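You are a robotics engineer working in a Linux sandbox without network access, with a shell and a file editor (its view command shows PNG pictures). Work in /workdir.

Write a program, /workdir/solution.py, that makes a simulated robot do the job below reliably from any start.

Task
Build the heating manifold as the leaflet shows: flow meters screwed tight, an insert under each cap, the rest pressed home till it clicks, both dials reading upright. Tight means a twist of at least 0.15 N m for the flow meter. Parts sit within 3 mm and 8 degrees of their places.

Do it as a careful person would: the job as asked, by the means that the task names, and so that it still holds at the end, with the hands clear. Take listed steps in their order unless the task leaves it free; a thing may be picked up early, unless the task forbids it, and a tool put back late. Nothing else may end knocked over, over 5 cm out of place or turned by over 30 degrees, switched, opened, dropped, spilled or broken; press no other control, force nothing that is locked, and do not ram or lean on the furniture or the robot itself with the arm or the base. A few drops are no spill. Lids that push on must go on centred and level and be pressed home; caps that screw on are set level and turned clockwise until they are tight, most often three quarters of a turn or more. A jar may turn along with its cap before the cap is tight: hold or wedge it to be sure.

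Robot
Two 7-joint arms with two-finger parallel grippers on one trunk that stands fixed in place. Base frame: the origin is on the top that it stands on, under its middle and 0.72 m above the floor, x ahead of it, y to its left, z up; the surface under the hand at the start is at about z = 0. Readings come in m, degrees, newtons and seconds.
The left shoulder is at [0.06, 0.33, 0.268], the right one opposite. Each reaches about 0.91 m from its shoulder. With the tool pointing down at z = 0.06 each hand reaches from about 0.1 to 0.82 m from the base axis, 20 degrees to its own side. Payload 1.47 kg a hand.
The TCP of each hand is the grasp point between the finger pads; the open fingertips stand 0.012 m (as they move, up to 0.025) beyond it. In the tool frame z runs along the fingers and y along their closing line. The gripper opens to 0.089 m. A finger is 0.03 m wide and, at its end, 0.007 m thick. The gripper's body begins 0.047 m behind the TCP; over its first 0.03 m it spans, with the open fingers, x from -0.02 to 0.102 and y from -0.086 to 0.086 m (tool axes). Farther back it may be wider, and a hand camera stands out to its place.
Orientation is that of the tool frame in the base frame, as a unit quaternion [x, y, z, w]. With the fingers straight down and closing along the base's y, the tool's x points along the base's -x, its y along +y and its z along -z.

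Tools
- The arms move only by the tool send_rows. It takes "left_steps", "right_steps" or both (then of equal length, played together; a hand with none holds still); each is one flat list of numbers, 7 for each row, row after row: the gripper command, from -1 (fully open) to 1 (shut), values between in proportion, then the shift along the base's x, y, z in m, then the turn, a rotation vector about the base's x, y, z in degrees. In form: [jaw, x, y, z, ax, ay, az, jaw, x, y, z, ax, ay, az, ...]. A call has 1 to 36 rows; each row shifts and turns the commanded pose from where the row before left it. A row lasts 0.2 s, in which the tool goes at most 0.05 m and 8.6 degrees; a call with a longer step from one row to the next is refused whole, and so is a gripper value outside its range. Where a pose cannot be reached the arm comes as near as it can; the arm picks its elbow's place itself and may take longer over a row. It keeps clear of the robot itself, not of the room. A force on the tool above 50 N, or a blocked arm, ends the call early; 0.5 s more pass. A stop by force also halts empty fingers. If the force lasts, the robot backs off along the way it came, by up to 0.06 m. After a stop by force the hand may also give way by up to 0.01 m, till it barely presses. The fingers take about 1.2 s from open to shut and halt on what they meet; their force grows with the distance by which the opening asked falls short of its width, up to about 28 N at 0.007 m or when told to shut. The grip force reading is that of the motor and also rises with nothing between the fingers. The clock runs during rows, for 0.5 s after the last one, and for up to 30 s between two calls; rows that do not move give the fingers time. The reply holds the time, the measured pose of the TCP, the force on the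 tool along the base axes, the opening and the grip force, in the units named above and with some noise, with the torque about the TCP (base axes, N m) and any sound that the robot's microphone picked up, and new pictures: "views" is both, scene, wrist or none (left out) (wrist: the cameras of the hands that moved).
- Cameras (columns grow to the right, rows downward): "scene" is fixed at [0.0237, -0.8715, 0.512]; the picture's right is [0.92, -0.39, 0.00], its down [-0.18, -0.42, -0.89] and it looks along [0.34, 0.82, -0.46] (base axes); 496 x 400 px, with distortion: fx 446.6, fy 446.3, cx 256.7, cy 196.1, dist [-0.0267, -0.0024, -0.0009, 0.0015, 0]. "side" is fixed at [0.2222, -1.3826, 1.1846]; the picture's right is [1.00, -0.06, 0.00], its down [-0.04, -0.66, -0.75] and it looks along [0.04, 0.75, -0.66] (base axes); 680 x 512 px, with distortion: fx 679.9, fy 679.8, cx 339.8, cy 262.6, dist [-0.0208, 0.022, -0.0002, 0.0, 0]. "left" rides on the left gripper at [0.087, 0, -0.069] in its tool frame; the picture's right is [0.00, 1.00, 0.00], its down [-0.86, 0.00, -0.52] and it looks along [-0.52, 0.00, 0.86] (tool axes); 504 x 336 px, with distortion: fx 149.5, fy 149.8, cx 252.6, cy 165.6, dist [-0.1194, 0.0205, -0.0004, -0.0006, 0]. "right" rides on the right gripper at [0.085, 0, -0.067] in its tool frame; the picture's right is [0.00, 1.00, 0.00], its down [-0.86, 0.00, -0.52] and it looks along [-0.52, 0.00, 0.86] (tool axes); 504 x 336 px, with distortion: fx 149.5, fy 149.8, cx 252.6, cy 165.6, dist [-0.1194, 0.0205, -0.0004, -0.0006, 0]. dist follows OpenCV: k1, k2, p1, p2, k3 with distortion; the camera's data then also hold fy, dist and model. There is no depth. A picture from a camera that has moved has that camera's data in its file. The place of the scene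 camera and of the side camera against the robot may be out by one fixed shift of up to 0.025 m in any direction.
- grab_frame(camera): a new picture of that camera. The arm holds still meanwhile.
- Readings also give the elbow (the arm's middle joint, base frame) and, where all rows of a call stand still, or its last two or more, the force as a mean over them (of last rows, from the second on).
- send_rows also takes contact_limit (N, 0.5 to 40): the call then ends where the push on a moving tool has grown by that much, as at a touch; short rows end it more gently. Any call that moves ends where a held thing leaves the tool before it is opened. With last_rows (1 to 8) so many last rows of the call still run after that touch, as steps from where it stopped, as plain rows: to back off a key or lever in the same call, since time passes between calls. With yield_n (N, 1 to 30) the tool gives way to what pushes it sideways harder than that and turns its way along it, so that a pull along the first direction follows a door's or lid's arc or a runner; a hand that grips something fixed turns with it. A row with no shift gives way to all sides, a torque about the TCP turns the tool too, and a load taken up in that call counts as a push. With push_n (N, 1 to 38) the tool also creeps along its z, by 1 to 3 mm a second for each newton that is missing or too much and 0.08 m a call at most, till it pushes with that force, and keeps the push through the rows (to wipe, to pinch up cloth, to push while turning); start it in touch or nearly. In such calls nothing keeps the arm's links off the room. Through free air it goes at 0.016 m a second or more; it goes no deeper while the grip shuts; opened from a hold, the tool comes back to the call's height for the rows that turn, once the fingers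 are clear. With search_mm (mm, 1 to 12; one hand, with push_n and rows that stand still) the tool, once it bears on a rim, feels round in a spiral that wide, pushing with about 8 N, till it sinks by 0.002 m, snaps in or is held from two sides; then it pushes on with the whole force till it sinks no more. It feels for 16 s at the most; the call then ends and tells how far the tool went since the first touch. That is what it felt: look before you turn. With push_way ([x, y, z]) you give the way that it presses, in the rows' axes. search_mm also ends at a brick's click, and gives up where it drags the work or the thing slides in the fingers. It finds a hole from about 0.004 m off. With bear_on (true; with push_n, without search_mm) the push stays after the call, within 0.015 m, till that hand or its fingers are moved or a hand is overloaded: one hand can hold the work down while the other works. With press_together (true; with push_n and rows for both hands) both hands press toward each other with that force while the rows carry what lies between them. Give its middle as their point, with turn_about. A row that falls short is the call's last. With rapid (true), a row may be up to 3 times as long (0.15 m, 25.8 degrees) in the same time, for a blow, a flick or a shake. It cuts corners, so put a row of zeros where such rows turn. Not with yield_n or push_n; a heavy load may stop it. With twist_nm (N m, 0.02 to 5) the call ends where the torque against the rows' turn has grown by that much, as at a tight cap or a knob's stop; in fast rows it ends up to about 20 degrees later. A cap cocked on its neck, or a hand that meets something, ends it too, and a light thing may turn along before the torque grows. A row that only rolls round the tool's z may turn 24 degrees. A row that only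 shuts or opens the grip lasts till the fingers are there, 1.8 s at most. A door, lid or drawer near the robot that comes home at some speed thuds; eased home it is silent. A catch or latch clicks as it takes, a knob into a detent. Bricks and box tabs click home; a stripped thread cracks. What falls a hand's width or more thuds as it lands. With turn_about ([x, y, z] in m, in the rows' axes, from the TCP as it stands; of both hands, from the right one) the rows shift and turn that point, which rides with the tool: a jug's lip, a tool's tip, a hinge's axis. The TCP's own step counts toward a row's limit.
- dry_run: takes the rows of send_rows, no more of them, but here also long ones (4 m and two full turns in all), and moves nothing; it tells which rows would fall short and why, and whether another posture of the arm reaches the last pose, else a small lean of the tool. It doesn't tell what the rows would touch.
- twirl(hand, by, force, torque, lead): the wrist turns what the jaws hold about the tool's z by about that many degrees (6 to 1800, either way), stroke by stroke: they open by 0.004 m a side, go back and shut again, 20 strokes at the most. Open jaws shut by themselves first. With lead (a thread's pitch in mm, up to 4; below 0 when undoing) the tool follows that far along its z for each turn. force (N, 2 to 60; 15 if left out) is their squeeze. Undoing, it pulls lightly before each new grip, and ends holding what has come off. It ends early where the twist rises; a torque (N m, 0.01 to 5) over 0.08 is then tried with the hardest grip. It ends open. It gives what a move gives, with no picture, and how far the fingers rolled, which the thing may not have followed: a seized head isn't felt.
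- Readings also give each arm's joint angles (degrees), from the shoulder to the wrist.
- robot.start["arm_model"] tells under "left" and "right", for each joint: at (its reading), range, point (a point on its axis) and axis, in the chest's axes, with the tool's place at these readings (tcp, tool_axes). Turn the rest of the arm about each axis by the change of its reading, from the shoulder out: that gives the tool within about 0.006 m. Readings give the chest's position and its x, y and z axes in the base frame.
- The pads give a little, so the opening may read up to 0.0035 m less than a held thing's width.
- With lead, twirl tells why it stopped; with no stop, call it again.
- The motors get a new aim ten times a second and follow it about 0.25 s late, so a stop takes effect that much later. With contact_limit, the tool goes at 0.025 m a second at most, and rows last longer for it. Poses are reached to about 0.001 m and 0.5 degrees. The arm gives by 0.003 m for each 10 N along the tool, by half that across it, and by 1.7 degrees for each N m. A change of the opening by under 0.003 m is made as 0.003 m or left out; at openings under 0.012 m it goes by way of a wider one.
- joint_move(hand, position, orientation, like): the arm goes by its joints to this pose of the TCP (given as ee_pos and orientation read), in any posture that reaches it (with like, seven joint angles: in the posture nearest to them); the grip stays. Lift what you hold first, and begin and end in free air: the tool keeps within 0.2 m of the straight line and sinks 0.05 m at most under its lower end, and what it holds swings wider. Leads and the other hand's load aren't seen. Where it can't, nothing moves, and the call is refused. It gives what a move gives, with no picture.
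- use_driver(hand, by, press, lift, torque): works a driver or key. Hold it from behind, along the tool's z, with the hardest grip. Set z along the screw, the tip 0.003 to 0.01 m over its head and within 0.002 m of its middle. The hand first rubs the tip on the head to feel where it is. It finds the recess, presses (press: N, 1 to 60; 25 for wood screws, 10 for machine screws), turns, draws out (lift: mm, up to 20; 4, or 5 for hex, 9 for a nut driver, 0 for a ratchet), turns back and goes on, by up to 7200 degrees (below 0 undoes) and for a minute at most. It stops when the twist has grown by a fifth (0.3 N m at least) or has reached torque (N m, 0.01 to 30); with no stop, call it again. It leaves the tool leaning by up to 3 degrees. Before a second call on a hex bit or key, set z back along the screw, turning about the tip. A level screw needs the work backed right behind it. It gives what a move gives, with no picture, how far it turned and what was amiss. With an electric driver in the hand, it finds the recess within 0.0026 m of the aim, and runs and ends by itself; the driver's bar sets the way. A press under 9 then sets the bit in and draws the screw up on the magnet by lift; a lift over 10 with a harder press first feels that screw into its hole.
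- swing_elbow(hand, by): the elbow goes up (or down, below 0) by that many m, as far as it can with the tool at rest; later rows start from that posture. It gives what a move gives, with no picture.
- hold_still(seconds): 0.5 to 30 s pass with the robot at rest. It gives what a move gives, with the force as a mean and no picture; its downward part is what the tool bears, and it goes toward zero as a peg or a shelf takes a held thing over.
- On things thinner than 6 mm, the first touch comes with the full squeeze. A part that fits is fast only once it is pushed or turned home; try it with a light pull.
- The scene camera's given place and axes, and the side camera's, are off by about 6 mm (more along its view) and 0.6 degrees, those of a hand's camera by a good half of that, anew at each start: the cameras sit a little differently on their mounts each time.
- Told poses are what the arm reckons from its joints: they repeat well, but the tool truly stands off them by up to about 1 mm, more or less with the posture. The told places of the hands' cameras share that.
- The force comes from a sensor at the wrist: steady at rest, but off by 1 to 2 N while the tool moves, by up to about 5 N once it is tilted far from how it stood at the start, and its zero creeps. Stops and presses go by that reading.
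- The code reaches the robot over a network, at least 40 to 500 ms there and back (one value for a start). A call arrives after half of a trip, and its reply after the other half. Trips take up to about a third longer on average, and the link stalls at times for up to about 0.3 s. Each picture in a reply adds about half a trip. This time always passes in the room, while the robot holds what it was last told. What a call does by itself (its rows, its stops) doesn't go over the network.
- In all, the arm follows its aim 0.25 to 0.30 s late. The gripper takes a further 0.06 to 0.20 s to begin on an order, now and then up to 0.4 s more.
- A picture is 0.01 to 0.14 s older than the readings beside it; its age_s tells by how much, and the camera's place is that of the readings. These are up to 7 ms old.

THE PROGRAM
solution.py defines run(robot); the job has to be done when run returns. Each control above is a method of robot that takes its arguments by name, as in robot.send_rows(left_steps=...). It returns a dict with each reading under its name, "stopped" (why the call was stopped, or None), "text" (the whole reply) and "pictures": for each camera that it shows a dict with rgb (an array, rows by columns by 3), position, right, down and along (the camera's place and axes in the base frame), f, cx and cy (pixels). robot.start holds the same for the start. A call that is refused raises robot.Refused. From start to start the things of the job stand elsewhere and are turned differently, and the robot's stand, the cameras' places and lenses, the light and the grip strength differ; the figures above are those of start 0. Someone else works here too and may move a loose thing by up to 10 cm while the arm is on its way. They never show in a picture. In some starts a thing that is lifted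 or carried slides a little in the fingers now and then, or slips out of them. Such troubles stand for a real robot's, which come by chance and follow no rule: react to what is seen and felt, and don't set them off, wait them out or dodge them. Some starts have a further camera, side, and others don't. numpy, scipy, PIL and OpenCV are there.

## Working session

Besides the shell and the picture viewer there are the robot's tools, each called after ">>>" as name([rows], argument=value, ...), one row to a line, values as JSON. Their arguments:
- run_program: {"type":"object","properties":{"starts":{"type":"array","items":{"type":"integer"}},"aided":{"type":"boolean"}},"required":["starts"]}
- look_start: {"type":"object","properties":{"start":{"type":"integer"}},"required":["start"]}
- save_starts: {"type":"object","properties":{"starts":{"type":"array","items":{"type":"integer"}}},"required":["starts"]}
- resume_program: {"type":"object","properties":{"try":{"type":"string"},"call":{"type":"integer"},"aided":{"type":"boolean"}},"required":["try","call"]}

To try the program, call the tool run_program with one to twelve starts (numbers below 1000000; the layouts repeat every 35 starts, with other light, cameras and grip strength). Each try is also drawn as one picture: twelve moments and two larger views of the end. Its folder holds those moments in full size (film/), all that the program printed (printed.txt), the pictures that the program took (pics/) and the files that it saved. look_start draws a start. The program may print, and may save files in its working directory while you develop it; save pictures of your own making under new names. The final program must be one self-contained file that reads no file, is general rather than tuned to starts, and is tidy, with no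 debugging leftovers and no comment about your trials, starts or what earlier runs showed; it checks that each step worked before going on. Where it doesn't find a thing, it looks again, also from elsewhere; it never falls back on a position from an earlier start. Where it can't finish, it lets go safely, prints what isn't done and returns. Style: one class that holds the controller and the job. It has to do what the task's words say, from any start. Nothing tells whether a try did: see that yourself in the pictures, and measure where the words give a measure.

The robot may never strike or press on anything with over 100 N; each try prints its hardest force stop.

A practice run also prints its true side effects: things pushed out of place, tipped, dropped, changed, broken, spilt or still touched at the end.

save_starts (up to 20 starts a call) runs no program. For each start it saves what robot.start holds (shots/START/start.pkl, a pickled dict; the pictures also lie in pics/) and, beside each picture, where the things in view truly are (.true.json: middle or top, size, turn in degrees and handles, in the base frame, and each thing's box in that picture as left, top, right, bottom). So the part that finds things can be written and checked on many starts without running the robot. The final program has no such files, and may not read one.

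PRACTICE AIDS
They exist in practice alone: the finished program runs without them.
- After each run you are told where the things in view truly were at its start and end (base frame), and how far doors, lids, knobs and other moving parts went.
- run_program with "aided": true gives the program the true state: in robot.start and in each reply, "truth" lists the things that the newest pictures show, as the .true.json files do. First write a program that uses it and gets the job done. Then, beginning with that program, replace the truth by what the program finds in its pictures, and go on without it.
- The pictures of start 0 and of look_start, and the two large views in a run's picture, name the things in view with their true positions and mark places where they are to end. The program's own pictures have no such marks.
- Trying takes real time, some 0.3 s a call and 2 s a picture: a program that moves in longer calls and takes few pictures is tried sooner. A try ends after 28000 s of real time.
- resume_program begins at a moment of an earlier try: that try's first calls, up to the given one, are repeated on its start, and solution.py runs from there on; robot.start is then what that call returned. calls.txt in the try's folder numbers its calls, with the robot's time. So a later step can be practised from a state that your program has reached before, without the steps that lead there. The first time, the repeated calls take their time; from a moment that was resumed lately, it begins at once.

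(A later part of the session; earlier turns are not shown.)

```bash
cd /workdir/src; wc -l *.py; cat a_head.py b_arm.py
```

```text
  173 a_head.py
  274 b_arm.py
  126 c_see.py
  110 d_fit.py
   31 dev.py
  142 e_find.py
  354 f_job.py
   13 fake.py
   22 t_blue.py
   17 t_cal.py
   28 t_cal2.py
   16 t_cal3.py
   24 t_dbg.py
   19 t_det.py
   14 t_off.py
   38 t_plan.py
   11 t_show.py
   14 t_way.py
   21 z_run.py
   28 z_survey.py
 1475 total
"""Builds the heating manifold: finds the parts with the hand cameras and fits them in the leaflet's order.

Lengths are in m and angles in degrees. A pose is a 4 x 4 matrix in the base frame.
"""
import heapq
from itertools import product
from types import SimpleNamespace as Record

import cv2
import numpy as np
from scipy.ndimage import gaussian_filter1d
from scipy.spatial.transform import Rotation

# The arms, as they stand with all joints at zero, measured from the shoulder. The left one mirrors the right one.
MIRROR = {'right': 1, 'left': -1}
SHOULDER = np.array([0.06, -0.33, 0.268])
PIVOTS = np.array([(0, 0, 0), (0, 0, 0), (0, 0, 0.293), (0.0525, 0, 0.293), (-0.025, 0, 0.6355), (-0.025, 0, 0.6355),
                   (-0.101, 0, 0.7)])
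TOOL_POINT = np.array([-0.101, 0, 0.8807])
LOWEST = np.array([-168, -110, -168, 28, -166, -88, -166])
HIGHEST = np.array([168, 110, 168, 175, 166, 170, 166])
PARKED = np.array([0, -20, 0, 60, 0, 140, 0.0])
LINKS = [  # joints before the link, its two ends, its radius
    (2, (0, 0.06, 0), (0, 0, 0.17), 0.052), (3, (0, 0, 0.17), (0.0525, -0.015, 0.293), 0.05),
    (4, (0.0525, -0.06, 0.293), (-0.025, 0, 0.45), 0.05), (5, (-0.025, 0, 0.45), (-0.025, -0.065, 0.6355), 0.043),
    (6, (-0.025, 0, 0.6355), (-0.101, -0.015, 0.6355), 0.044), (6, (-0.101, 0, 0.62), (-0.101, 0, 0.74), 0.042)]
BASES = [(0.06, y, 0, 0, 0, radius, top) for y in (-0.33, 0.33) for radius, top in ((0.066, 0.03), (0.056, 0.32))]
FULL_OPENING, FINGER_HALF, FINGER_BALLS = 0.0888, 0.015, 126

# The manifold, from its middle on the bench: bars at x = +-BAR, everything else along y.
BAR = 0.065
PORTS = (-0.0825, -0.0275, 0.0275, 0.0825)
VENT_SOCKET, DIAL_SOCKET, SPINDLE = -0.145, 0.145, 0.2075
LEAFLET_LEAN, LEAFLET_HALF, LEAFLET_HEIGHT = 30, 0.21, 0.27

# The parts, with heights from their own foot. rest: the foot as laid out; seat: the foot when fitted; mouth: the foot
# where it first meets its place; width: between the jaws; tip: the lowest fingertip; lean: how far the tool may lean.
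KINDS = {
    'flow meter': Record(rest=0.012, seat=0.065, mouth=0.077, width=0.027, tip=0.0185, lean=0, push=10),
    'valve insert': Record(rest=0.006, seat=0.0655, mouth=0.083, width=0.022, tip=0.0205, lean=15, push=12),
    'cap': Record(rest=0.0, seat=0.075, mouth=0.1, width=0.035, tip=0.008, lean=45, push=30),
    'air vent': Record(rest=0.014, seat=0.0655, mouth=0.077, width=0.029, tip=0.024, lean=30, push=30),
    'thermometer': Record(rest=0.006, seat=0.065, mouth=0.085, width=0.04, tip=0.022, lean=15, push=30),
    'handle': Record(rest=0.0, seat=0.071, mouth=0.082, width=0.016, tip=0.003, lean=30, push=30)}
KEYED = ('thermometer', 'handle')  # these have to point the right way
BLOCK_TOP = 0.024
NEEDLE = 67.5  # how far a dial's needle stands anticlockwise of its top
TIGHT = 0.3  # N m

# How much of red, green and blue tells a colour from what lies around it.
TINT = {'brass': (1.0, 0.0, -1.0), 'gilt': (-0.3, 1.3, -1.0), 'red': (1.0, -1.4, 0.0), 'blue': (-0.8, -0.2, 1.0),
        'black': (-0.33, -0.33, -0.33), 'white': (0.0, 0.0, 1.0)}
FREE_ROWS = 262
CELL, BENCH_CELL = 0.002, 0.005
UP = np.array([0.0, 0.0, 1.0])


class ManifoldBuilder:
    """The controller of both arms and the job that they do."""

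    def __init__(self, robot):
        self.robot = robot
        self.state = dict(robot.start)
        self.jaw = {hand: 1 - 2 * min(self.state[hand + '_gripper_width'] / FULL_OPENING, 1) for hand in MIRROR}
        self.mount = {hand: np.zeros(6) for hand in MIRROR}
        self.active = None
        self.held = None
        self.manifold = None
        self.parts = []
        self.jobs = []
        self.bench_x, self.bench_y = np.arange(0, 0.8, BENCH_CELL), np.arange(-1.0, 1.2, BENCH_CELL)
        self.bench = np.zeros((len(self.bench_x), len(self.bench_y)), bool)
        self.leaflet = None
        self.left_edge = 1.2
        self.cells_x, self.cells_y = np.arange(0.02, 0.62, CELL), np.arange(-1.0, 1.1, CELL)
        self.wood = np.zeros((len(self.cells_x), len(self.cells_y)), np.uint8)
        self.blocks = []

    # ---------------------------------------------------------------- geometry

    @staticmethod
    def turn(axis, angle):
        """Rotation matrices about one of the three axes."""
        angle = np.radians(np.asarray(angle, float))
        i, j = (axis + 1) % 3, (axis + 2) % 3
        matrix = np.zeros(angle.shape + (3, 3))
        matrix[..., axis, axis] = 1
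        matrix[..., i, i] = matrix[..., j, j] = np.cos(angle)
        matrix[..., j, i] = np.sin(angle)
        matrix[..., i, j] = -np.sin(angle)
        return matrix

    def pose(self, x=0.0, y=0.0, z=0.0, yaw=0.0, pitch=0.0):
        matrix = np.eye(4)
        matrix[:3, :3] = self.turn(2, yaw) @ self.turn(1, pitch)
        matrix[:3, 3] = x, y, z
        return matrix

    @staticmethod
    def shifted(pose, by):
        pose = pose.copy()
        pose[:3, 3] += by
        return pose

    @staticmethod
    def apply(pose, points):
        return np.asarray(points, float) @ pose[:3, :3].T + pose[:3, 3]

    @staticmethod
    def yaw(pose):
        return np.degrees(np.arctan2(-pose[0, 1], pose[1, 1]))

    @staticmethod
    def difference(first, last):
        """The shift and the rotation vector that lead from one pose to another."""
        return last[:3, 3] - first[:3, 3], Rotation.from_matrix(last[:3, :3] @ first[:3, :3].T).as_rotvec(degrees=True)

    def alike(self, first, last, distance, angle):
        shift, twist = self.difference(first, last)
        return np.linalg.norm(shift) < distance and np.linalg.norm(twist) < angle

    @staticmethod
    def disc(colour, radius, low, high, x=0.0, y=0.0):
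        """A convex piece of a thing: an upright cylinder."""
        a = np.linspace(0, 2 * np.pi, 32, endpoint=False)
        ring = np.c_[x + radius * np.cos(a), y + radius * np.sin(a)]
        points = np.r_[np.c_[ring, np.full(32, low)], np.c_[ring, np.full(32, high)]]
        return Record(colour=colour, points=points, column=(x, y, 0, 0, radius, high))

    @staticmethod
    def box(colour, xs, ys, zs):
        """A convex piece of a thing: a box between these limits."""
        points = np.array([(x, y, z) for x in xs for y in ys for z in zs], float)
        return Record(colour=colour, points=points,
                      column=(np.mean(xs), np.mean(ys), np.ptp(xs) / 2, np.ptp(ys) / 2, 0, max(zs)))

    def shape(self, kind, colour=None):
        """The pieces of a part. Those with a colour give the outline that the cameras follow."""
        disc, box = self.disc, self.box
        if kind == 'flow meter':
            return [disc('red', 0.0135, 0.0185, 0.0345), disc(None, 0.0065, 0.0345, 0.064), disc(None, 0.0075, 0, 0.0185)]
        if kind == 'valve insert':
            return [disc('gilt', 0.0105, 0.018, 0.029), disc(None, 0.002, 0.029, 0.035), disc(None, 0.007, 0, 0.018)]
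        if kind == 'cap':
            return [disc('blue', 0.0175, 0, 0.029)]
        if kind == 'air vent':
            return [disc('white', 0.014, 0.0475, 0.048), disc('black', 0.0047, 0.048, 0.056),
                    disc(None, 0.0145, 0.022, 0.0475), disc(None, 0.007, 0, 0.022)]
        if kind == 'thermometer':
            return [disc(colour, 0.02, 0.02, 0.034), disc('white', 0.017, 0.034, 0.0342), disc(None, 0.005, 0, 0.02)]
        return [box(colour, (-0.0075, 0.0075), (-0.009, 0.009), (0, 0.0155)),
                box(colour, (-0.0035, 0.0035), (-0.027, 0.027), (0.008, 0.019))]

    def brass_shape(self):
        """The brass ports and spindles of the manifold."""
        pieces = []
        for y in PORTS:
            pieces += [self.disc('brass', 0.0135, 0.063, 0.0764, BAR, y), self.disc('brass', 0.017, 0.063, 0.075, -BAR, y),
                       self.disc('brass', 0.0135, 0.075, 0.0824, -BAR, y)]
        return pieces + [self.box('brass', (x - 0.0025, x + 0.0025), (SPINDLE - 0.004, SPINDLE + 0.004), (0.072, 0.082))
                         for x in (-BAR, BAR)]

    def steel_shape(self):
        """The bars of the manifold, their sockets and the straps that they stand on."""
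        pieces = [self.box(None, (-0.11, 0.11), (y - 0.012, y + 0.012), (0, 0.008)) for y in (-0.11, 0.11)]
        for x in (-BAR, BAR):
            pieces += [self.box(None, (x - 0.017, x + 0.017), (-0.17, 0.18), (0.029, 0.063)),
                       self.box(None, (x - 0.014, x + 0.014), (-0.178, -0.17), (0.032, 0.06)),
                       self.box(None, (x - 0.021, x + 0.021), (0.175, 0.24), (0.026, 0.066)),
                       self.disc(None, 0.011, 0.063, 0.077, x, VENT_SOCKET),
                       self.disc(None, 0.0105, 0.063, 0.085, x, DIAL_SOCKET)]
        return pieces

    # ---------------------------------------------------------------- the arms' model

    def frames(self, hand, joints):
        """The frames of the links, and last of the tool, for each row of joint angles."""
        joints = np.atleast_2d(joints)
        side = MIRROR[hand]
        frame = np.tile(self.pose(*(SHOULDER * (1, side, 1))), (len(joints), 1, 1))
        frames = [frame]
        for i, pivot in enumerate(PIVOTS):
            step = np.tile(np.eye(4), (len(joints), 1, 1))
            step[:, :3, :3] = self.turn(1, joints[:, i]) if i % 2 else self.turn(2, side * joints[:, i])
            step[:, :3, 3] = pivot - step[:, :3, :3] @ pivot
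            frame = frame @ step
            frames.append(frame)
        return frames + [frame @ self.pose(*TOOL_POINT, yaw=180)]

    def postures(self, hand, pose):
        """All postures that reach a pose, sampled along the last joint, and how awkward each one is."""
        side = MIRROR[hand]
        q7 = np.repeat(np.arange(-165, 165.1, 1.5), 4)
        wrist_way, shoulder_way = np.tile([1, 1, -1, -1], len(q7) // 4), np.tile([1, -1], len(q7) // 2)
        upper, fore = PIVOTS[3], PIVOTS[4] - PIVOTS[3]
        flange = pose[:3, :3] @ self.turn(2, 180 - side * q7)
        span = pose[:3, 3] - flange @ (TOOL_POINT - PIVOTS[5]) - SHOULDER * (1, side, 1)
        with np.errstate(invalid='ignore'):
            bend = ((span ** 2).sum(1) - upper @ upper - fore @ fore) / np.sqrt(4 * (upper @ upper) * (fore @ fore))
            q4 = np.degrees(np.arccos(bend) + np.arctan2(upper[0], upper[2]) - np.arctan2(fore[0], fore[2]))
            in_fore = self.turn(1, -q4) @ upper + fore
            in_flange = np.einsum('ni,nij->nj', span, flange)
            q6 = np.degrees(np.arctan2(-in_flange[:, 0], in_flange[:, 2])
                            + wrist_way * np.arccos(in_fore[:, 2] / np.hypot(in_flange[:, 0], in_flange[:, 2])))
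            wrist = flange @ self.turn(1, -q6)
            in_wrist = np.einsum('ni,nij->nj', span, wrist) * np.sign(in_fore[:, :1])
            q5 = np.degrees(np.arctan2(-in_wrist[:, 1], in_wrist[:, 0]))
            arm = wrist @ self.turn(2, -q5) @ self.turn(1, -q4)
            q2 = shoulder_way * np.degrees(np.arccos(arm[:, 2, 2]))
        q1 = np.degrees(np.arctan2(shoulder_way * arm[:, 1, 2], shoulder_way * arm[:, 0, 2]))
        q3 = np.degrees(np.arctan2(shoulder_way * arm[:, 2, 1], -shoulder_way * arm[:, 2, 0]))
        lean = np.degrees(np.abs(np.arcsin(arm[:, 2, 1])))
        # With the elbow in an upright plane, the first and the third joint share one turn: the first takes it all.
        upright = lean < 1.5
        q1 = np.where(upright, (q1 + q3 + 180) % 360 - 180, q1)
        q2 = np.where(upright, q2 * np.cos(np.radians(q3)), q2)
        q3 = np.where(upright, 0, q3)
        joints = np.c_[side * q1, q2, side * q3, q4, side * q5, (q6 + 180) % 360 - 180, q7]
        spare = np.minimum(joints - LOWEST, HIGHEST - joints)
        cost = lean + 0.3 * np.abs(q3) + 0.2 * np.abs(q5) + np.maximum(10 - spare, 0).sum(1)
        good = np.all(spare > 0, axis=1) & (lean < 40) & (np.abs(q1) < 150)
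        return joints[good], cost[good]

    def posture_near(self, hand, pose, like):
        joints, cost = self.postures(hand, pose)
        return joints[np.argmin(np.abs(joints - like).sum(1) + cost)] if len(joints) else None

    def arm_balls(self, hand, joints):
        """Balls that cover the links, as x, y, z and radius, for each row of joint angles."""
        frames = self.frames(hand, joints)
        balls = []
        for index, first, last, radius in LINKS:
            local = np.linspace(first, last, 4) * (1, MIRROR[hand], 1)
            centres = local @ frames[index][:, :3, :3].transpose(0, 2, 1) + frames[index][:, None, :3, 3]
            balls.append(np.concatenate([centres, np.full(centres.shape[:2] + (1,), radius)], 2))
        return np.concatenate(balls, 1)

    @staticmethod
    def fingertip(width):
        """How far the fingertips stand beyond the TCP at an opening."""
        return 0.0255 - 0.013 * (width / FULL_OPENING) ** 3

    def tool_balls(self, width):
        """Balls that cover the fingers, the gripper, its camera and what it holds, in the tool's frame."""
        tip = self.fingertip(width)
        profile = [(0, 0), (0.0075, 0), (0.0075, 0.009), (0, 0.018), (0.0115, 0.018), (0.0115, 0.029), (0.017, 0.04),
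                   (0.027, 0.052), (0.037, 0.064)]
        balls = [(x, side * (width / 2 + out), tip - back, 0.0005 + 0.05 * back)
                 for x in np.linspace(-FINGER_HALF, FINGER_HALF, 7) for side in (-1, 1) for out, back in profile]
        balls += [(x, y, -0.064, 0.02) for x in (-0.018, 0, 0.018) for y in np.linspace(-0.05, 0.05, 6)]
        balls += [(x, y, -0.079, 0.023) for x in (0.06, 0.093) for y in (-0.012, 0.012)]
        balls += [(-0.04, y, -0.094, 0.024) for y in (-0.02, 0, 0.02)] + [(0, 0, z, 0.056) for z in (-0.105, -0.14)]
        return np.array(balls)

    def moved_balls(self, pose, balls):
        return np.c_[self.apply(pose, balls[:, :3]), balls[:, 3]]

    def part_balls(self, part, pose):
        points = np.concatenate([piece.points[::max(1, len(piece.points) // 16)] for piece in part.shape])
        return np.c_[self.apply(pose, points), np.zeros(len(points))]

    # ---------------------------------------------------------------- the room's model

    def columns(self, shape, pose):
        """Upright columns that hold a thing: x, y, yaw, two half widths, the corners' radius and the top."""
        if pose[2, 2] < 0.98:
            points = self.apply(pose, np.concatenate([piece.points for piece in shape]))
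            (x, y), size, yaw = cv2.minAreaRect((1000 * points[:, :2]).astype(np.float32))
            return [(x / 1000, y / 1000, yaw, size[0] / 2000, size[1] / 2000, 0, points[:, 2].max())]
        return [(*self.apply(pose, (x, y, 0))[:2], self.yaw(pose), a, b, radius, top + pose[2, 3])
                for x, y, a, b, radius, top in (piece.column for piece in shape)]

    def room(self, hand, without=None):
        """What this hand has to keep clear of."""
        columns = [(0, 0, 0, 0, 0, 0.07, 0.1), (-0.03, 0, 0, 0.03, 0, 0.035, 1.0)] + self.blocks
        if self.manifold is not None:
            columns += self.columns(self.steel_shape() + self.brass_shape(), self.manifold)
        for part in self.parts:
            if part is not without and part is not self.held:
                columns += self.columns(part.shape, part.pose)
        other = self.other(hand)
        joints = self.joints(other) if self.active is None else PARKED
        tool = self.moved_balls(self.frames(other, joints)[-1][0], self.tool_balls(FULL_OPENING)[::7])
        return Record(columns=np.array(columns), balls=np.r_[self.arm_balls(other, joints)[0], tool])

    @staticmethod
    def column_gaps(columns, points):
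        """The gap from each point (rows) to each column."""
        x, y, z = points.T[:, :, None]
        cx, cy, yaw, a, b, corner, top = columns.T
        cos, sin = np.cos(np.radians(yaw)), np.sin(np.radians(yaw))
        aside = np.hypot(np.maximum(np.abs((x - cx) * cos + (y - cy) * sin) - a, 0),
                         np.maximum(np.abs((y - cy) * cos - (x - cx) * sin) - b, 0)) - corner
        above = z - top
        return np.where((aside > 0) & (above > 0), np.hypot(aside, above), np.maximum(aside, above))

    def leaflet_gaps(self, points):
        """The gap from each point to the leaflet, which leans back from its lower edge."""
        if self.leaflet is None:
            return np.ones(len(points))
        x, y, z = self.apply(np.linalg.inv(self.leaflet), points).T
        lean = np.radians(LEAFLET_LEAN)
        sides = np.array([z * np.sin(lean) - x * np.cos(lean), np.abs(y) - LEAFLET_HALF, z - LEAFLET_HEIGHT])
        return np.linalg.norm(np.maximum(sides, 0), axis=0) + np.minimum(sides.max(0), 0) - 0.004 - 0.03 * z

    def gaps(self, room, balls, bases=True):
        """The gap from each ball (rows) to each thing in the room."""
        balls = balls.reshape(-1, 4)
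        x, y, z, radius = balls.T[:, :, None]
        things = self.column_gaps(np.r_[room.columns, BASES] if bases else room.columns, balls[:, :3])
        ox, oy, oz, size = room.balls.T
        other_arm = (np.sqrt((x - ox) ** 2 + (y - oy) ** 2 + (z - oz) ** 2) - size).min(1, keepdims=True) - 0.015
        return np.c_[things, z, self.left_edge - y, self.leaflet_gaps(balls[:, :3]), other_arm] - radius

    def carried_balls(self, hand):
        balls = self.tool_balls(self.opening(hand))
        if self.held is not None and hand == self.active:
            balls = np.r_[balls, self.part_balls(self.held, self.held.hold)]
        return balls

    def clearance(self, hand, joints, room, tool):
        """The least gap between the room and an arm, for each row of joint angles."""
        poses = self.frames(hand, joints)[-1]
        arm = self.arm_balls(hand, joints)
        gripper = np.array([self.moved_balls(pose, tool) for pose in poses])
        return np.min([self.gaps(room, balls, bases).reshape(len(poses), -1).min(1)
                       for balls, bases in ((arm[:, :12], False), (arm[:, 12:], True), (gripper, True))], axis=0)

    # ---------------------------------------------------------------- moving

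    @staticmethod
    def other(hand):
        return 'left' if hand == 'right' else 'right'

    def joints(self, hand):
        return np.array(self.state[hand + '_joint angles'], float)

    def opening(self, hand):
        return self.state[hand + '_gripper_width']

    def tool(self, hand):
        pose = self.pose(*self.state[hand + '_ee_pos'])
        pose[:3, :3] = Rotation.from_quat(self.state[hand + '_orientation']).as_matrix()
        return pose

    def call(self, control, **arguments):
        """Runs one of the robot's controls and keeps its readings."""
        reply = getattr(self.robot, control)(**arguments)
        self.state.update(reply)
        self.debug(control, arguments, reply)  #D
        return reply

    def rows(self, hand, steps, **options):
        flat = [float(value) for step in steps for value in (self.jaw[hand], *step)]
        return self.call('send_rows', **{hand + '_steps': flat}, **options)

    def set_jaws(self, hand, width):
        self.jaw[hand] = float(np.clip(1 - 2 * width / FULL_OPENING, -1, 1))
        return self.rows(hand, np.zeros((1, 6)))

    def glide(self, hand, poses, step=0.025, **options):
        """Takes the tool in straight lines through poses near by, and tells whether it got to the last one."""
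        steps, now = [], self.tool(hand)
        for pose in poses:
            shift, twist = self.difference(now, pose)
            count = int(np.clip(np.ceil(max(np.linalg.norm(shift) / step, np.linalg.norm(twist) / 4)), 1, 36 // len(poses)))
            steps += [np.r_[shift, twist] / count] * count
            now = pose
        reply = self.rows(hand, steps, **options)
        return not reply['stopped'] and self.alike(self.tool(hand), poses[-1], 0.0025, 2)

    def way_is_free(self, hand, first, last, room, tool):
        """Whether the joints can run evenly from one posture to another."""
        path = np.linspace(first, last, int(np.clip(np.abs(last - first).max() / 3, 8, 40)))
        points = self.frames(hand, path)[-1][:, :3, 3]
        stray = np.linalg.norm(points - np.linspace(points[0], points[-1], len(points)), axis=1)
        if stray.max() > 0.18 or points[:, 2].min() < min(points[0, 2], points[-1, 2]) - 0.04:
            return False
        gaps = self.clearance(hand, path, room, tool)
        away = np.minimum(np.linalg.norm(points - points[0], axis=1), np.linalg.norm(points - points[-1], axis=1))
        needed = np.minimum(min(gaps[0], gaps[-1], 0.01) - 0.002 + 0.2 * away, 0.025)
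        return bool(np.all(gaps > needed) and gaps.min() > min(gaps[0] - 0.002, 0))

    def route(self, hand, goal, barred):
        """The postures on a free way to the goal, by way of raised ones where the straight way is not free."""
        start = self.joints(hand)
        room, tool = self.room(hand), self.carried_balls(hand)
        tool = np.r_[tool[:FINGER_BALLS:3], tool[FINGER_BALLS:]]
        if (start.round(-1).tobytes(), goal.round(-1).tobytes()) not in barred \
                and self.way_is_free(hand, start, goal, room, tool):
            return [goal]
        nodes = [start, goal, PARKED]
        for joints in (start, goal):
            pose = self.frames(hand, joints)[-1][0]
            raised = [self.posture_near(hand, self.shifted(pose, lift * UP), joints) for lift in (0.06, 0.13)]
            nodes += [q for q in raised if q is not None] + [joints - (0, by, 0, 0, 0, -by, 0) for by in (12, 30)]
        nodes += [(start + goal) / 2 - (0, by, 0, 0, 0, -by, 0) for by in (15, 35)]
        nodes += [np.r_[joints[0] + joints[2], PARKED[1:4], joints[4], 60, joints[6]] for joints in (start, goal)]
        nodes = nodes[:3] + [np.clip(q, LOWEST, HIGHEST) for q in nodes[3:]]
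        queue, done = [(0.0, [0])], set()
        while queue:
            cost, way = heapq.heappop(queue)
            if way[-1] in done:
                continue
            if len(way) > 1:
                first, last = nodes[way[-2]], nodes[way[-1]]
                if (first.round(-1).tobytes(), last.round(-1).tobytes()) in barred \
                        or not self.way_is_free(hand, first, last, room, tool):
                    continue
            if way[-1] == 1:
                return [nodes[i] for i in way[1:]]
            done.add(way[-1])
            for i in set(range(len(nodes))) - done:
                heapq.heappush(queue, (cost + 40 + np.linalg.norm(nodes[i] - nodes[way[-1]]), way + [i]))
        return None

    def travel(self, hand, goal, pose=None):
        """Takes an arm through free air to a posture, and tells whether it got there."""
        barred = set()
        for _ in range(10):
            way = self.route(hand, goal, barred)
            if way is None:
                return False
            start, joints = self.joints(hand), way[0]
            aim = pose if len(way) == 1 and pose is not None else self.frames(hand, joints)[-1][0]
            leg = (start.round(-1).tobytes(), joints.round(-1).tobytes())
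            try:
                reply = self.call('joint_move', hand=hand, position=aim[:3, 3].tolist(), like=joints.tolist(),
                                  orientation=Rotation.from_matrix(aim[:3, :3]).as_quat().tolist())
            except self.robot.Refused:
                barred.add(leg)
                if len(barred) > 3:
                    return False
                continue
            if reply['stopped']:
                return False
            if len(way) == 1:
                return True
        return False

    def take_over(self, hand):
        """Parks the other arm, so that this one has the bench to itself."""
        other = self.other(hand)
        if np.abs(self.joints(other) - PARKED).max() > 25 and not self.travel(other, PARKED):
            raise RuntimeError(f'the {other} arm found no way to its parking place')
        self.active = hand
```

```bash
cd /workdir/src; cat c_see.py d_fit.py
```

```text
    # ---------------------------------------------------------------- cameras

    def make_view(self, hand, picture):
        """A hand camera's picture, balanced on the gripper's grey body, with its camera's data."""
        rgb = picture['rgb'].astype(np.float32)
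        grey = np.median(rgb[-30:-5, 190:320].reshape(-1, 3), axis=0)
        gain = grey.mean() / grey
        rgb = np.minimum(rgb * gain, 255 * gain.min())
        view = Record(hand=hand, rgb=cv2.GaussianBlur(rgb, (0, 0), 0.6), tool=self.tool(hand), width=self.opening(hand),
                      position=np.array(picture['position'], float),
                      axes=np.array([picture[key] for key in ('right', 'down', 'along')], float),
                      focal=np.array([picture['f'], picture.get('fy', picture['f'])]),
                      centre=np.array([picture['cx'], picture['cy']]), dist=np.array(picture['dist'], float))
        view.free = self.finger_mask(view)
        return view

    def take_view(self, hand):
        reply = self.robot.grab_frame(camera=hand)
        self.truth = reply.get('truth')  #D
        self.log('view', hand)  #D
        return self.make_view(hand, reply['pictures'][hand])

    def camera(self, view):
        """The true place and axes of a view's camera."""
        error = self.mount[view.hand]
        return view.position + error[:3] @ view.axes, cv2.Rodrigues(error[3:])[0] @ view.axes

    def project(self, view, points):
        origin, axes = self.camera(view)
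        seen = (np.asarray(points) - origin) @ axes.T
        depth = np.maximum(seen[..., 2], 0.2 * np.linalg.norm(seen, axis=-1))
        x, y = seen[..., 0] / depth, seen[..., 1] / depth
        k1, k2, p1, p2, k3 = view.dist
        r2 = x * x + y * y
        gain = 1 + r2 * (k1 + r2 * (k2 + r2 * k3))
        bent = [x * gain + 2 * p1 * x * y + p2 * (r2 + 2 * x * x), y * gain + p1 * (r2 + 2 * y * y) + 2 * p2 * x * y]
        return np.stack(bent, -1) * view.focal + view.centre

    def sample(self, view, image, points):
        """An image's values where these points of the room show in it; zero outside."""
        at = self.project(view, points).astype(np.float32)
        return cv2.remap(image, at[..., 0], at[..., 1], cv2.INTER_LINEAR)

    @staticmethod
    def plane(xs, ys, z):
        return np.stack(np.meshgrid(xs, ys, [z], indexing='ij'), -1)[:, :, 0]

    @staticmethod
    def bench_mask(view):
        red, green, blue = cv2.split(cv2.GaussianBlur(view.rgb, (0, 0), 1.0))
        mask = ((green > 1.06 * np.maximum(red, blue)) & (green > 25)).astype(np.float32)
        return cv2.morphologyEx(mask, cv2.MORPH_OPEN, np.ones((5, 5), np.uint8)) * view.free

    def note_bench(self, view):
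        """Adds the green bench that a view shows to the map; the wall and the leaflet stand where it ends."""
        self.bench |= self.sample(view, self.bench_mask(view), self.plane(self.bench_x, self.bench_y, 0)) > 0.5
        self.left_edge = self.bench_y[self.bench.sum(0) > 15].max(initial=0.47)
        around = self.plane(np.arange(-18, 19) * BENCH_CELL, np.arange(-46, 47) * BENCH_CELL, 0)
        within = (self.bench_x > 0.4) & (self.bench_x < 0.65)
        best = 0.3
        for yaw in range(-16, 17, 2):
            x, y, _ = np.moveaxis(around @ self.turn(2, yaw), -1, 0)
            front, behind = ((np.abs(y) < LEAFLET_HALF) & (np.abs(x - middle) < 0.015) for middle in (-0.015, 0.015))
            score = cv2.filter2D(self.bench.astype(np.float32), -1, front / front.sum() - 2 * behind / behind.sum())[within]
            i, j = np.unravel_index(score.argmax(), score.shape)
            if score[i, j] > best:
                best, self.leaflet = score[i, j], self.pose(self.bench_x[within][i], self.bench_y[j], 0, yaw)

    def spot_manifold(self, views):
        """The rough pose of the manifold: where the two rows of brass ports show best."""
        cell = 0.003
        xs, ys = np.arange(0.1, 0.6, cell), np.arange(-0.6, 0.7, cell)
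        radius = np.hypot(*np.mgrid[-10:11, -10:11]) * cell
        inner, outer = radius < 0.014, (radius > 0.018) & (radius < 0.026)
        kernel = (inner / inner.sum() - outer / outer.sum()).astype(np.float32)
        spots = 0
        for view in views:
            red, green, blue = cv2.split(view.rgb)
            brass = np.clip((np.minimum(red, 1.3 * green) - blue) / (view.rgb.max(2) + 15), 0, 1)
            brass[FREE_ROWS:] = 0
            spots = np.maximum(spots, cv2.filter2D(self.sample(view, brass, self.plane(xs, ys, 0.07)), -1, kernel))
        best, pose = 0, None
        for yaw in range(-15, 16):
            shifts = self.apply(self.pose(yaw=yaw), [(x, y, 0) for x in (-BAR, BAR) for y in PORTS]) / cell
            score = np.mean([cv2.warpAffine(spots, np.float32([[1, 0, -dy], [0, 1, -dx]]), spots.shape[::-1])
                             for dx, dy, _ in shifts], axis=0)
            i, j = np.unravel_index(score.argmax(), score.shape)
            if score[i, j] > best:
                best, pose = score[i, j], self.pose(xs[i], ys[j], 0, yaw)
        return pose, best

    def viewpoints(self, hand, spot, height):
        """Poses and postures from which a hand's camera looks down on a spot, the handiest first."""
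        room, tool = self.room(hand), self.carried_balls(hand)
        found = []
        for yaw in range(0, 360, 30):
            point = spot[:2] + 0.02 * self.turn(2, yaw)[:2, 0]
            point[0] = np.clip(point[0], 0.18, 0.45)
            for side, nearest, farthest in ((-MIRROR[hand], 0.22, 2), (MIRROR[hand], 0.28, 0.62)):
                base = SHOULDER[:2] * (1, side)
                reach = np.linalg.norm(point - base)
                point = base + (point - base) * np.clip(reach, nearest, farthest) / reach
            pose = self.pose(*point, height, yaw, 180)
            joints, cost = self.postures(hand, pose)
            if not len(joints):
                continue
            joints = joints[cost.argmin()]
            behind = (spot[:2] - point) @ pose[:2, 0]
            off = np.linalg.norm(spot[:2] - point) + 2 * max(-0.04 - behind, 0)
            if self.clearance(hand, joints, room, tool)[0] > 0.025:
                effort = cost.min() + 0.1 * np.linalg.norm(joints - self.joints(hand))
                found.append(Record(pose=pose, joints=joints, yaw=yaw, off=off, cost=effort + 400 * off))
        return sorted(found, key=lambda option: option.cost)

    def look_at(self, hand, spot, height=0.2, unlike=()):
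        """A view of a spot from above, turned away from the given earlier views."""
        self.take_over(hand)
        options = self.viewpoints(hand, np.asarray(spot), height)
        for option in options:
            apart = [abs((option.yaw - self.yaw(view.tool) + 180) % 360 - 180) for view in unlike]
            option.cost += 2 * max(90 - min(apart, default=90), 0)
        for option in sorted(options, key=lambda option: option.cost)[:4]:
            if self.travel(hand, option.joints, option.pose):
                return self.take_view(hand)
        return None

    # ---------------------------------------------------------------- fitting outlines

    def finger_mask(self, view):
        """The pixels that the gripper leaves free."""
        free = np.ones(view.rgb.shape[:2], np.uint8)
        points = self.tool_balls(view.width)[:FINGER_BALLS, :3]
        for side in (-1, 1):
            finger = points[side * points[:, 1] > 0]
            for piece in (finger[finger[:, 2] > -0.02], finger[finger[:, 2] < -0.01]):
                at = self.project(view, self.apply(view.tool, piece))
                cv2.fillConvexPoly(free, cv2.convexHull(at.round().astype(np.int32)), 0)
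        free[FREE_ROWS:] = free[:3] = 0
        free[:, :20] = free[:, -20:] = 0
        return cv2.erode(free, np.ones((5, 5), np.uint8))

    def in_sight(self, view, points, cover):
        """Which points show in a view: clear of the gripper, and not behind the given columns."""
        column, row = self.project(view, points).round().astype(int).T
        clear = view.free[np.clip(row, 0, view.free.shape[0] - 1), np.clip(column, 0, view.free.shape[1] - 1)] > 0
        if cover is None or not len(points):
            return clear
        rays = self.camera(view)[0] - points
        rays /= np.linalg.norm(rays, axis=1, keepdims=True)
        along = points[:, None] + rays[:, None] * np.arange(0.006, 0.13, 0.008)[:, None]
        near = cover[np.linalg.norm(cover[:, :2] - points[0, :2], axis=1) < 0.15 + cover[:, 3:5].max(1)]
        return clear & np.all(self.column_gaps(near, along.reshape(-1, 3)).reshape(len(points), -1) > 0.001, axis=1)

    def outline(self, view, shape, pose, cover=None):
        """Points on the visible outline of each coloured piece, with their pixels and outward directions."""
        origin = self.camera(view)[0]
        hulls = []
        for piece in shape:
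            points = self.apply(pose, piece.points)
            at = self.project(view, points)
            corners = cv2.convexHull(at.astype(np.float32), returnPoints=False).ravel()
            side = np.roll(at[corners], -1, 0) - at[corners]
            length = np.linalg.norm(side, axis=1) + 1e-9
            hulls.append(Record(colour=piece.colour, points=piece.points[corners], at=at[corners], length=length,
                                out=side[:, ::-1] * (1, -1) / length[:, None], far=np.linalg.norm(points.mean(0) - origin)))
        found = []
        for hull in hulls:
            if hull.colour is None:
                continue
            run = np.r_[0, np.cumsum(hull.length)]
            steps = np.linspace(0, run[-1], int(np.clip(run[-1] / 2, 12, 60)), endpoint=False) + 0.3
            k = np.minimum(np.searchsorted(run, steps, 'right') - 1, len(hull.length) - 1)
            share = ((steps - run[k]) / hull.length[k])[:, None]
            points = hull.points[k] * (1 - share) + np.roll(hull.points, -1, 0)[k] * share
            at = self.project(view, self.apply(pose, points))
            keep = self.in_sight(view, self.apply(pose, points), cover)
            for other in hulls:
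                if keep.any() and other is not hull and (other.colour == hull.colour or other.far < hull.far):
                    keep &= ((at[:, None] - other.at) * other.out).sum(2).max(1) > 0.7
            if keep.any():
                found.append((hull.colour, points[keep], at[keep], hull.out[k][keep]))
        return found

    def edges(self, view, shape, pose, reach, cover):
        """For each outline point, the colour's edge next to it. Rows: the point, the edge, its direction, its weight."""
        steps = np.arange(-reach - 1, reach + 1.01, 0.5)
        rows = [np.zeros((0, 8))]
        for colour, points, at, out in self.outline(view, shape, pose, cover):
            line = (at[:, None] + out[:, None] * steps[:, None]).astype(np.float32)
            rgb = cv2.remap(view.rgb, line[..., 0], line[..., 1], cv2.INTER_LINEAR, borderMode=cv2.BORDER_REPLICATE)
            level = rgb.max(2) + 15
            by_hue = colour == 'gilt' or reach > 2 and colour not in ('black', 'white')
            value = 100 * (rgb @ TINT[colour]) / (level if by_hue else level.mean(1, keepdims=True))
            fall = value[:, :-4] - value[:, 4:]
            k = np.clip(fall.argmax(1), 1, fall.shape[1] - 2)
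            before, peak, after = (fall[np.arange(len(k)), k + d] for d in (-1, 0, 1))
            shift = steps[k + 2] + 0.25 * np.clip((after - before) / (2 * peak - before - after + 1e-6), -1, 1)
            weight = (peak >= np.maximum(before, after)) * (peak > 5) * np.clip(peak / 15, 0, 1)
            rows.append(np.c_[points, at + out * shift[:, None], out, weight])
        return np.concatenate(rows)

    def fit(self, views, shape, pose_of, spread, cover=None, reaches=(4, 3, 2, 1.5, 1.5), trust=0.3):
        """Fits the numbers that pose_of takes, each from zero, to the views.

        Returns them, the share of the outline that lies on an edge, and the count of outline points.
        """
        def misfit(numbers):
            pose = pose_of(numbers)
            return np.concatenate([((self.project(view, self.apply(pose, rows[:, :3])) - rows[:, 3:5]) * rows[:, 5:7]).sum(1)
                                   for view, rows in zip(views, found)])

        scaled = np.zeros(len(spread))
        for reach in reaches:
            found = [self.edges(view, shape, pose_of(scaled * spread), reach, cover) for view in views]
            weight = np.concatenate(found)[:, 7]
            for _ in range(3):
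                off = misfit(scaled * spread)
                slopes = np.array([misfit((scaled + 0.01 * unit) * spread) - off for unit in np.eye(len(spread))]) / 0.01
                weighted = slopes * weight ** 2 / (1 + (3 * off / reach) ** 2)
                scaled -= np.linalg.solve(weighted @ slopes.T + trust * np.eye(len(spread)), weighted @ off + trust * scaled)
        on_edge = (np.abs(misfit(scaled * spread)) < 1.0) & (weight > 0)
        return scaled * spread, on_edge.sum() / max(len(on_edge), 1), len(on_edge)

    def calibrate(self, views):
        """Fits the manifold's pose and the cameras' mounts together, to views of the empty ports."""
        rough = self.manifold

        def pose_of(numbers):
            self.mount = {'right': numbers[3:9], 'left': numbers[9:]}
            return rough @ self.pose(*numbers[:2], 0, numbers[2])

        spread = np.r_[0.01, 0.01, 2.0, np.tile([0.003, 0.003, 0.006, 0.007, 0.007, 0.007], 2)]
        numbers, share, count = self.fit(views, self.brass_shape(), pose_of, spread, None, (9, 7, 5, 3, 2, 1.5, 1.5), 10)
        self.manifold = pose_of(numbers)
        return share, count
```

```bash
cd /workdir/src; cat e_find.py z_run.py mk.sh
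```

```text
    # ---------------------------------------------------------------- finding the parts

    @staticmethod
    def colour_maps(view):
        """For each colour, how surely each free pixel has it."""
        red, green, blue = cv2.split(view.rgb)
        level = view.rgb.max(2) + 5
        hue = {colour: view.rgb @ np.float32(TINT[colour]) / level for colour in ('red', 'blue', 'gilt')}
        maps = {'red': np.minimum(hue['red'] / 0.15 + 0.2, (blue / (green + 5) - 0.65) / 0.1),
                'blue': (hue['blue'] - 0.12) / 0.2,
                'gilt': np.minimum((hue['gilt'] - 0.17) / 0.12, (red - 0.95 * green) / level / 0.05),
                'white': 1.4 - 10 * np.ptp(view.rgb, axis=2) / level,
                'wood': np.minimum((red - 1.08 * green) / level / 0.05, (green - 1.06 * blue) / level / 0.05)}
        return {colour: np.clip(value, 0, 1) * view.free for colour, value in maps.items()}

    @staticmethod
    def ring_mean(image, inner, outer):
        """The mean of a map of the bench over a ring around each of its cells."""
        span = int(outer / CELL) + 1
        radius = np.hypot(*np.mgrid[-span:span + 1, -span:span + 1]) * CELL
        kernel = ((radius >= inner) & (radius <= outer)).astype(np.float32)
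        return cv2.filter2D(image, -1, kernel / kernel.sum())

    def note_blocks(self, view, wood, window):
        """Brings the map of the wooden blocks up to date: wood shows both at their top's height and at their foot's."""
        planes = [self.plane(self.cells_x, self.cells_y[window], z) for z in (0, BLOCK_TOP)]
        bench, cells = self.bench_mask(view), self.wood[:, window]
        cells[np.min([self.sample(view, wood, plane) for plane in planes], axis=0) > 0.5] = 1
        cells[np.max([self.sample(view, bench, plane) for plane in planes], axis=0) > 0.5] = 0
        solid = cv2.morphologyEx(self.wood, cv2.MORPH_OPEN, np.ones((3, 3), np.uint8))
        solid = cv2.morphologyEx(solid, cv2.MORPH_CLOSE, np.ones((7, 7), np.uint8))
        self.blocks = []
        for contour in cv2.findContours(solid, cv2.RETR_EXTERNAL, cv2.CHAIN_APPROX_SIMPLE)[0]:
            (i, j), (a, b), yaw = cv2.minAreaRect(np.ascontiguousarray(contour[:, 0, ::-1]))
            if min(a, b) * CELL > 0.04 and cv2.contourArea(contour) * CELL ** 2 > 0.002:
                self.blocks.append((self.cells_x[0] + i * CELL, self.cells_y[0] + j * CELL, yaw,
                                    (a + 2) * CELL / 2, (b + 2) * CELL / 2, 0, BLOCK_TOP))

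    def guesses(self, view, maps, xs, ys):
        """Places where a part may stand, from the colours at the height of its top."""
        def level(colour, z):
            return self.sample(view, maps[colour], self.plane(xs, ys, z))

        mean = self.ring_mean
        gilt, vent, face = level('gilt', 0.033), level('white', 0.058), level('white', 0.04)
        scores = {('cap', 'blue'): mean(level('blue', 0.016), 0, 0.019),
                  ('flow meter', 'red'): mean(level('red', 0.041), 0, 0.015),
                  ('valve insert', None): 1.5 * (mean(gilt, 0, 0.011) - mean(gilt, 0.016, 0.022)),
                  ('air vent', None): mean(vent, 0, 0.016) - 0.5 * mean(vent, 0.022, 0.028)}
        for colour in ('red', 'blue'):
            scores['handle', colour] = 2 * mean(level(colour, 0.012), 0, 0.016)
            scores['thermometer', colour] = np.minimum(mean(face, 0, 0.017), 8 * mean(level(colour, 0.038), 0.016, 0.023))
        for (kind, colour), score in scores.items():
            score = cv2.GaussianBlur(score, (0, 0), 1.5)
            peaks = np.argwhere((score > 0.25) & (score == cv2.dilate(score, np.ones((13, 13), np.uint8))))
            for i, j in peaks[np.argsort(-score[tuple(peaks.T)])][:12]:
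                yaw = 0
                if kind == 'handle':
                    around = np.arange(-0.03, 0.0301, CELL)
                    patch = self.sample(view, maps[colour], self.plane(xs[i] + around, ys[j] + around, 0.014))
                    moments = cv2.moments(patch * (np.hypot(around, around[:, None]) < 0.03))
                    yaw = -np.degrees(np.arctan2(2 * moments['mu11'], moments['mu20'] - moments['mu02'])) / 2
                yield kind, colour, self.pose(xs[i], ys[j], KINDS[kind].rest, yaw)

    def cover(self, without=None):
        """The columns that may hide something from a camera."""
        columns = BASES + self.columns(self.steel_shape() + self.brass_shape(), self.manifold)
        for part in self.parts:
            if part.fitted and part is not without:
                columns += self.columns(part.shape, part.pose)
        return np.array(columns)

    def measure(self, view, kind, colour, guess, cover):
        """Fits a part that stands near a guessed pose; None where its outline isn't there."""
        shape = self.shape(kind, colour)
        spread = (0.004, 0.004, 8.0 if kind == 'handle' else 0.0)
        numbers, share, count = self.fit([view], shape, lambda n: guess @ self.pose(n[0], n[1], 0, n[2]), spread, cover)
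        pose = guess @ self.pose(numbers[0], numbers[1], 0, numbers[2])
        if share < (0.56 if count > 45 else 0.66) or count < 16 or np.hypot(*numbers[:2]) > 0.012:
            return None
        distance = np.linalg.norm(pose[:3, 3] - view.position)
        if kind == 'thermometer' and distance < 0.24:
            pose = pose @ self.pose(yaw=self.dial_turn(view, pose))
        return Record(kind=kind, colour=colour, shape=shape, pose=pose, fitted=False, share=share, count=count, view=view,
                      distance=distance, failures=[])

    def dial_turn(self, view, pose):
        """How far a dial's face is turned from the given pose, by its needle."""
        angles, radii = np.arange(-180, 180), np.arange(0.003, 0.0081, 0.0005)
        rays = self.turn(2, angles + NEEDLE)[:, :, 0]
        grey = self.sample(view, view.rgb.mean(2), self.apply(pose, rays[:, None] * radii[:, None] + 0.034 * UP))
        return float(angles[gaussian_filter1d(grey.mean(1), 6, mode='wrap').argmin()])

    def find_parts(self, view):
        """The loose parts that a view shows."""
        window = np.abs(self.cells_y - view.tool[1, 3]) < 0.28
        window = slice(window.argmax(), window.argmax() + window.sum())
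        maps, cover = self.colour_maps(view), self.cover()
        self.note_blocks(view, maps['wood'], window)
        found = [self.measure(view, part.kind, part.colour, part.pose, cover) for part in self.loose()
                 if np.linalg.norm(part.pose[:3, 3] - view.position) < 0.35]
        known = [part.pose[:2, 3] for part in found if part and part.share > 0.8]
        for kind, colour, guess in self.guesses(view, maps, self.cells_x, self.cells_y[window]):
            foot = guess[None, :3, 3] * (1, 1, 0)
            on_block = bool(self.blocks) and self.column_gaps(np.array(self.blocks), foot).min() < 0.002
            if on_block != (KINDS[kind].rest > 0) or any(np.linalg.norm(foot[0, :2] - place) < 0.02 for place in known):
                continue
            if self.leaflet_gaps(foot)[0] > -0.015 and self.column_gaps(cover, foot + 0.04 * UP).min() > 0.002:
                found.append(self.measure(view, kind, colour, guess, cover))
        parts = []
        for part in sorted(filter(None, found), key=lambda part: -part.share * np.sqrt(part.count)):
            if all(np.linalg.norm(part.pose[:2, 3] - other.pose[:2, 3]) > 0.022 for other in parts):
                parts.append(part)
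        return parts

    def loose(self, job=None):
        """The parts that lie ready, or only those for one job."""
        return [part for part in self.parts if not part.fitted and part is not self.held
                and (job is None or (part.kind, part.colour) == (job.kind, job.colour))]

    def notice(self, view):
        """Brings the list of loose parts up to date with a view."""
        self.note_bench(view)
        found, cover = self.find_parts(view), self.cover()
        for part in self.loose():
            match = next((new for new in found if np.linalg.norm(new.pose[:2, 3] - part.pose[:2, 3]) < 0.015), None)
            if match:
                found = [new for new in found if new is not match]
                moved = np.linalg.norm(match.pose[:2, 3] - part.pose[:2, 3]) > 0.006
                if moved or match.distance < max(part.distance, 0.24):
                    vars(part).update(vars(match), failures=part.failures)
            elif np.linalg.norm(part.pose[:3, 3] - view.position) < 0.3 \
                    and self.in_sight(view, self.part_balls(part, part.pose)[:, :3], cover).mean() > 0.9:
                self.log('gone', part.kind, part.colour, part.pose[:3, 3])  #D
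                self.forget(part)
        for part in found:  #D
            self.log('new', part.kind, part.colour, part.pose[:3, 3], round(part.share, 2), part.count)  #D
        self.parts += found

    def forget(self, part):
        self.parts = [other for other in self.parts if other is not part]

    def log(self, *words):  #D
        with np.printoptions(precision=4, suppress=True, linewidth=250), open('log.txt', 'a') as f:  #D
            print(self.state.get('clock'), *[w.round(1) if isinstance(w, np.ndarray) and np.abs(w).max() > 1 else round(w, 2) if isinstance(w, float) else w for w in words], file=f)  #D
  #D
    def debug(self, control, arguments, reply):  #D
        hand = arguments.get('hand') or ('left' if 'left_steps' in arguments else 'right')  #D
        self.calls = getattr(self, 'calls', 0) + 1  #D
        extra = {k: v for k, v in reply.items() if not k.startswith(('left', 'right', 'chest')) and k not in ('text', 'pictures', 'clock', 'truth', 'arm_model') and v is not None}  #D
        off = np.abs(self.joints(hand) - arguments['like']).max().round() if 'like' in arguments else ''  #D
        self.log('   ', control, hand[0], self.tool(hand)[:3, 3], self.joints(hand).round().astype(int), off, 'F', reply.get(hand + '_wrist_force'), 'w', str(self.opening(hand)), extra or '')  #D
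  #D
    def check(self, part, tag):  #D
        same = [t for t in getattr(self, 'truth', None) or [] if part.kind in t['name']]  #D
        if same:  #D
            mid = self.apply(part.pose, (0, 0, same[0]['size'][2] / 2))  #D
            t = min(same, key=lambda t: np.linalg.norm(t['centre'] - mid))  #D
            self.log('truth', tag, t['name'], 'err', (mid - t['centre']) * 1000, 'yaw', round(float(self.yaw(part.pose)) - 90, 1), t['yaw'], 'tilt', t['tilt'])  #D
  #D

def run(robot):
    ManifoldBuilder(robot).run()
cd /workdir/src; cat a_head.py b_arm.py c_see.py d_fit.py e_find.py f_job.py ${1:-z_run.py} > ../solution.py
```

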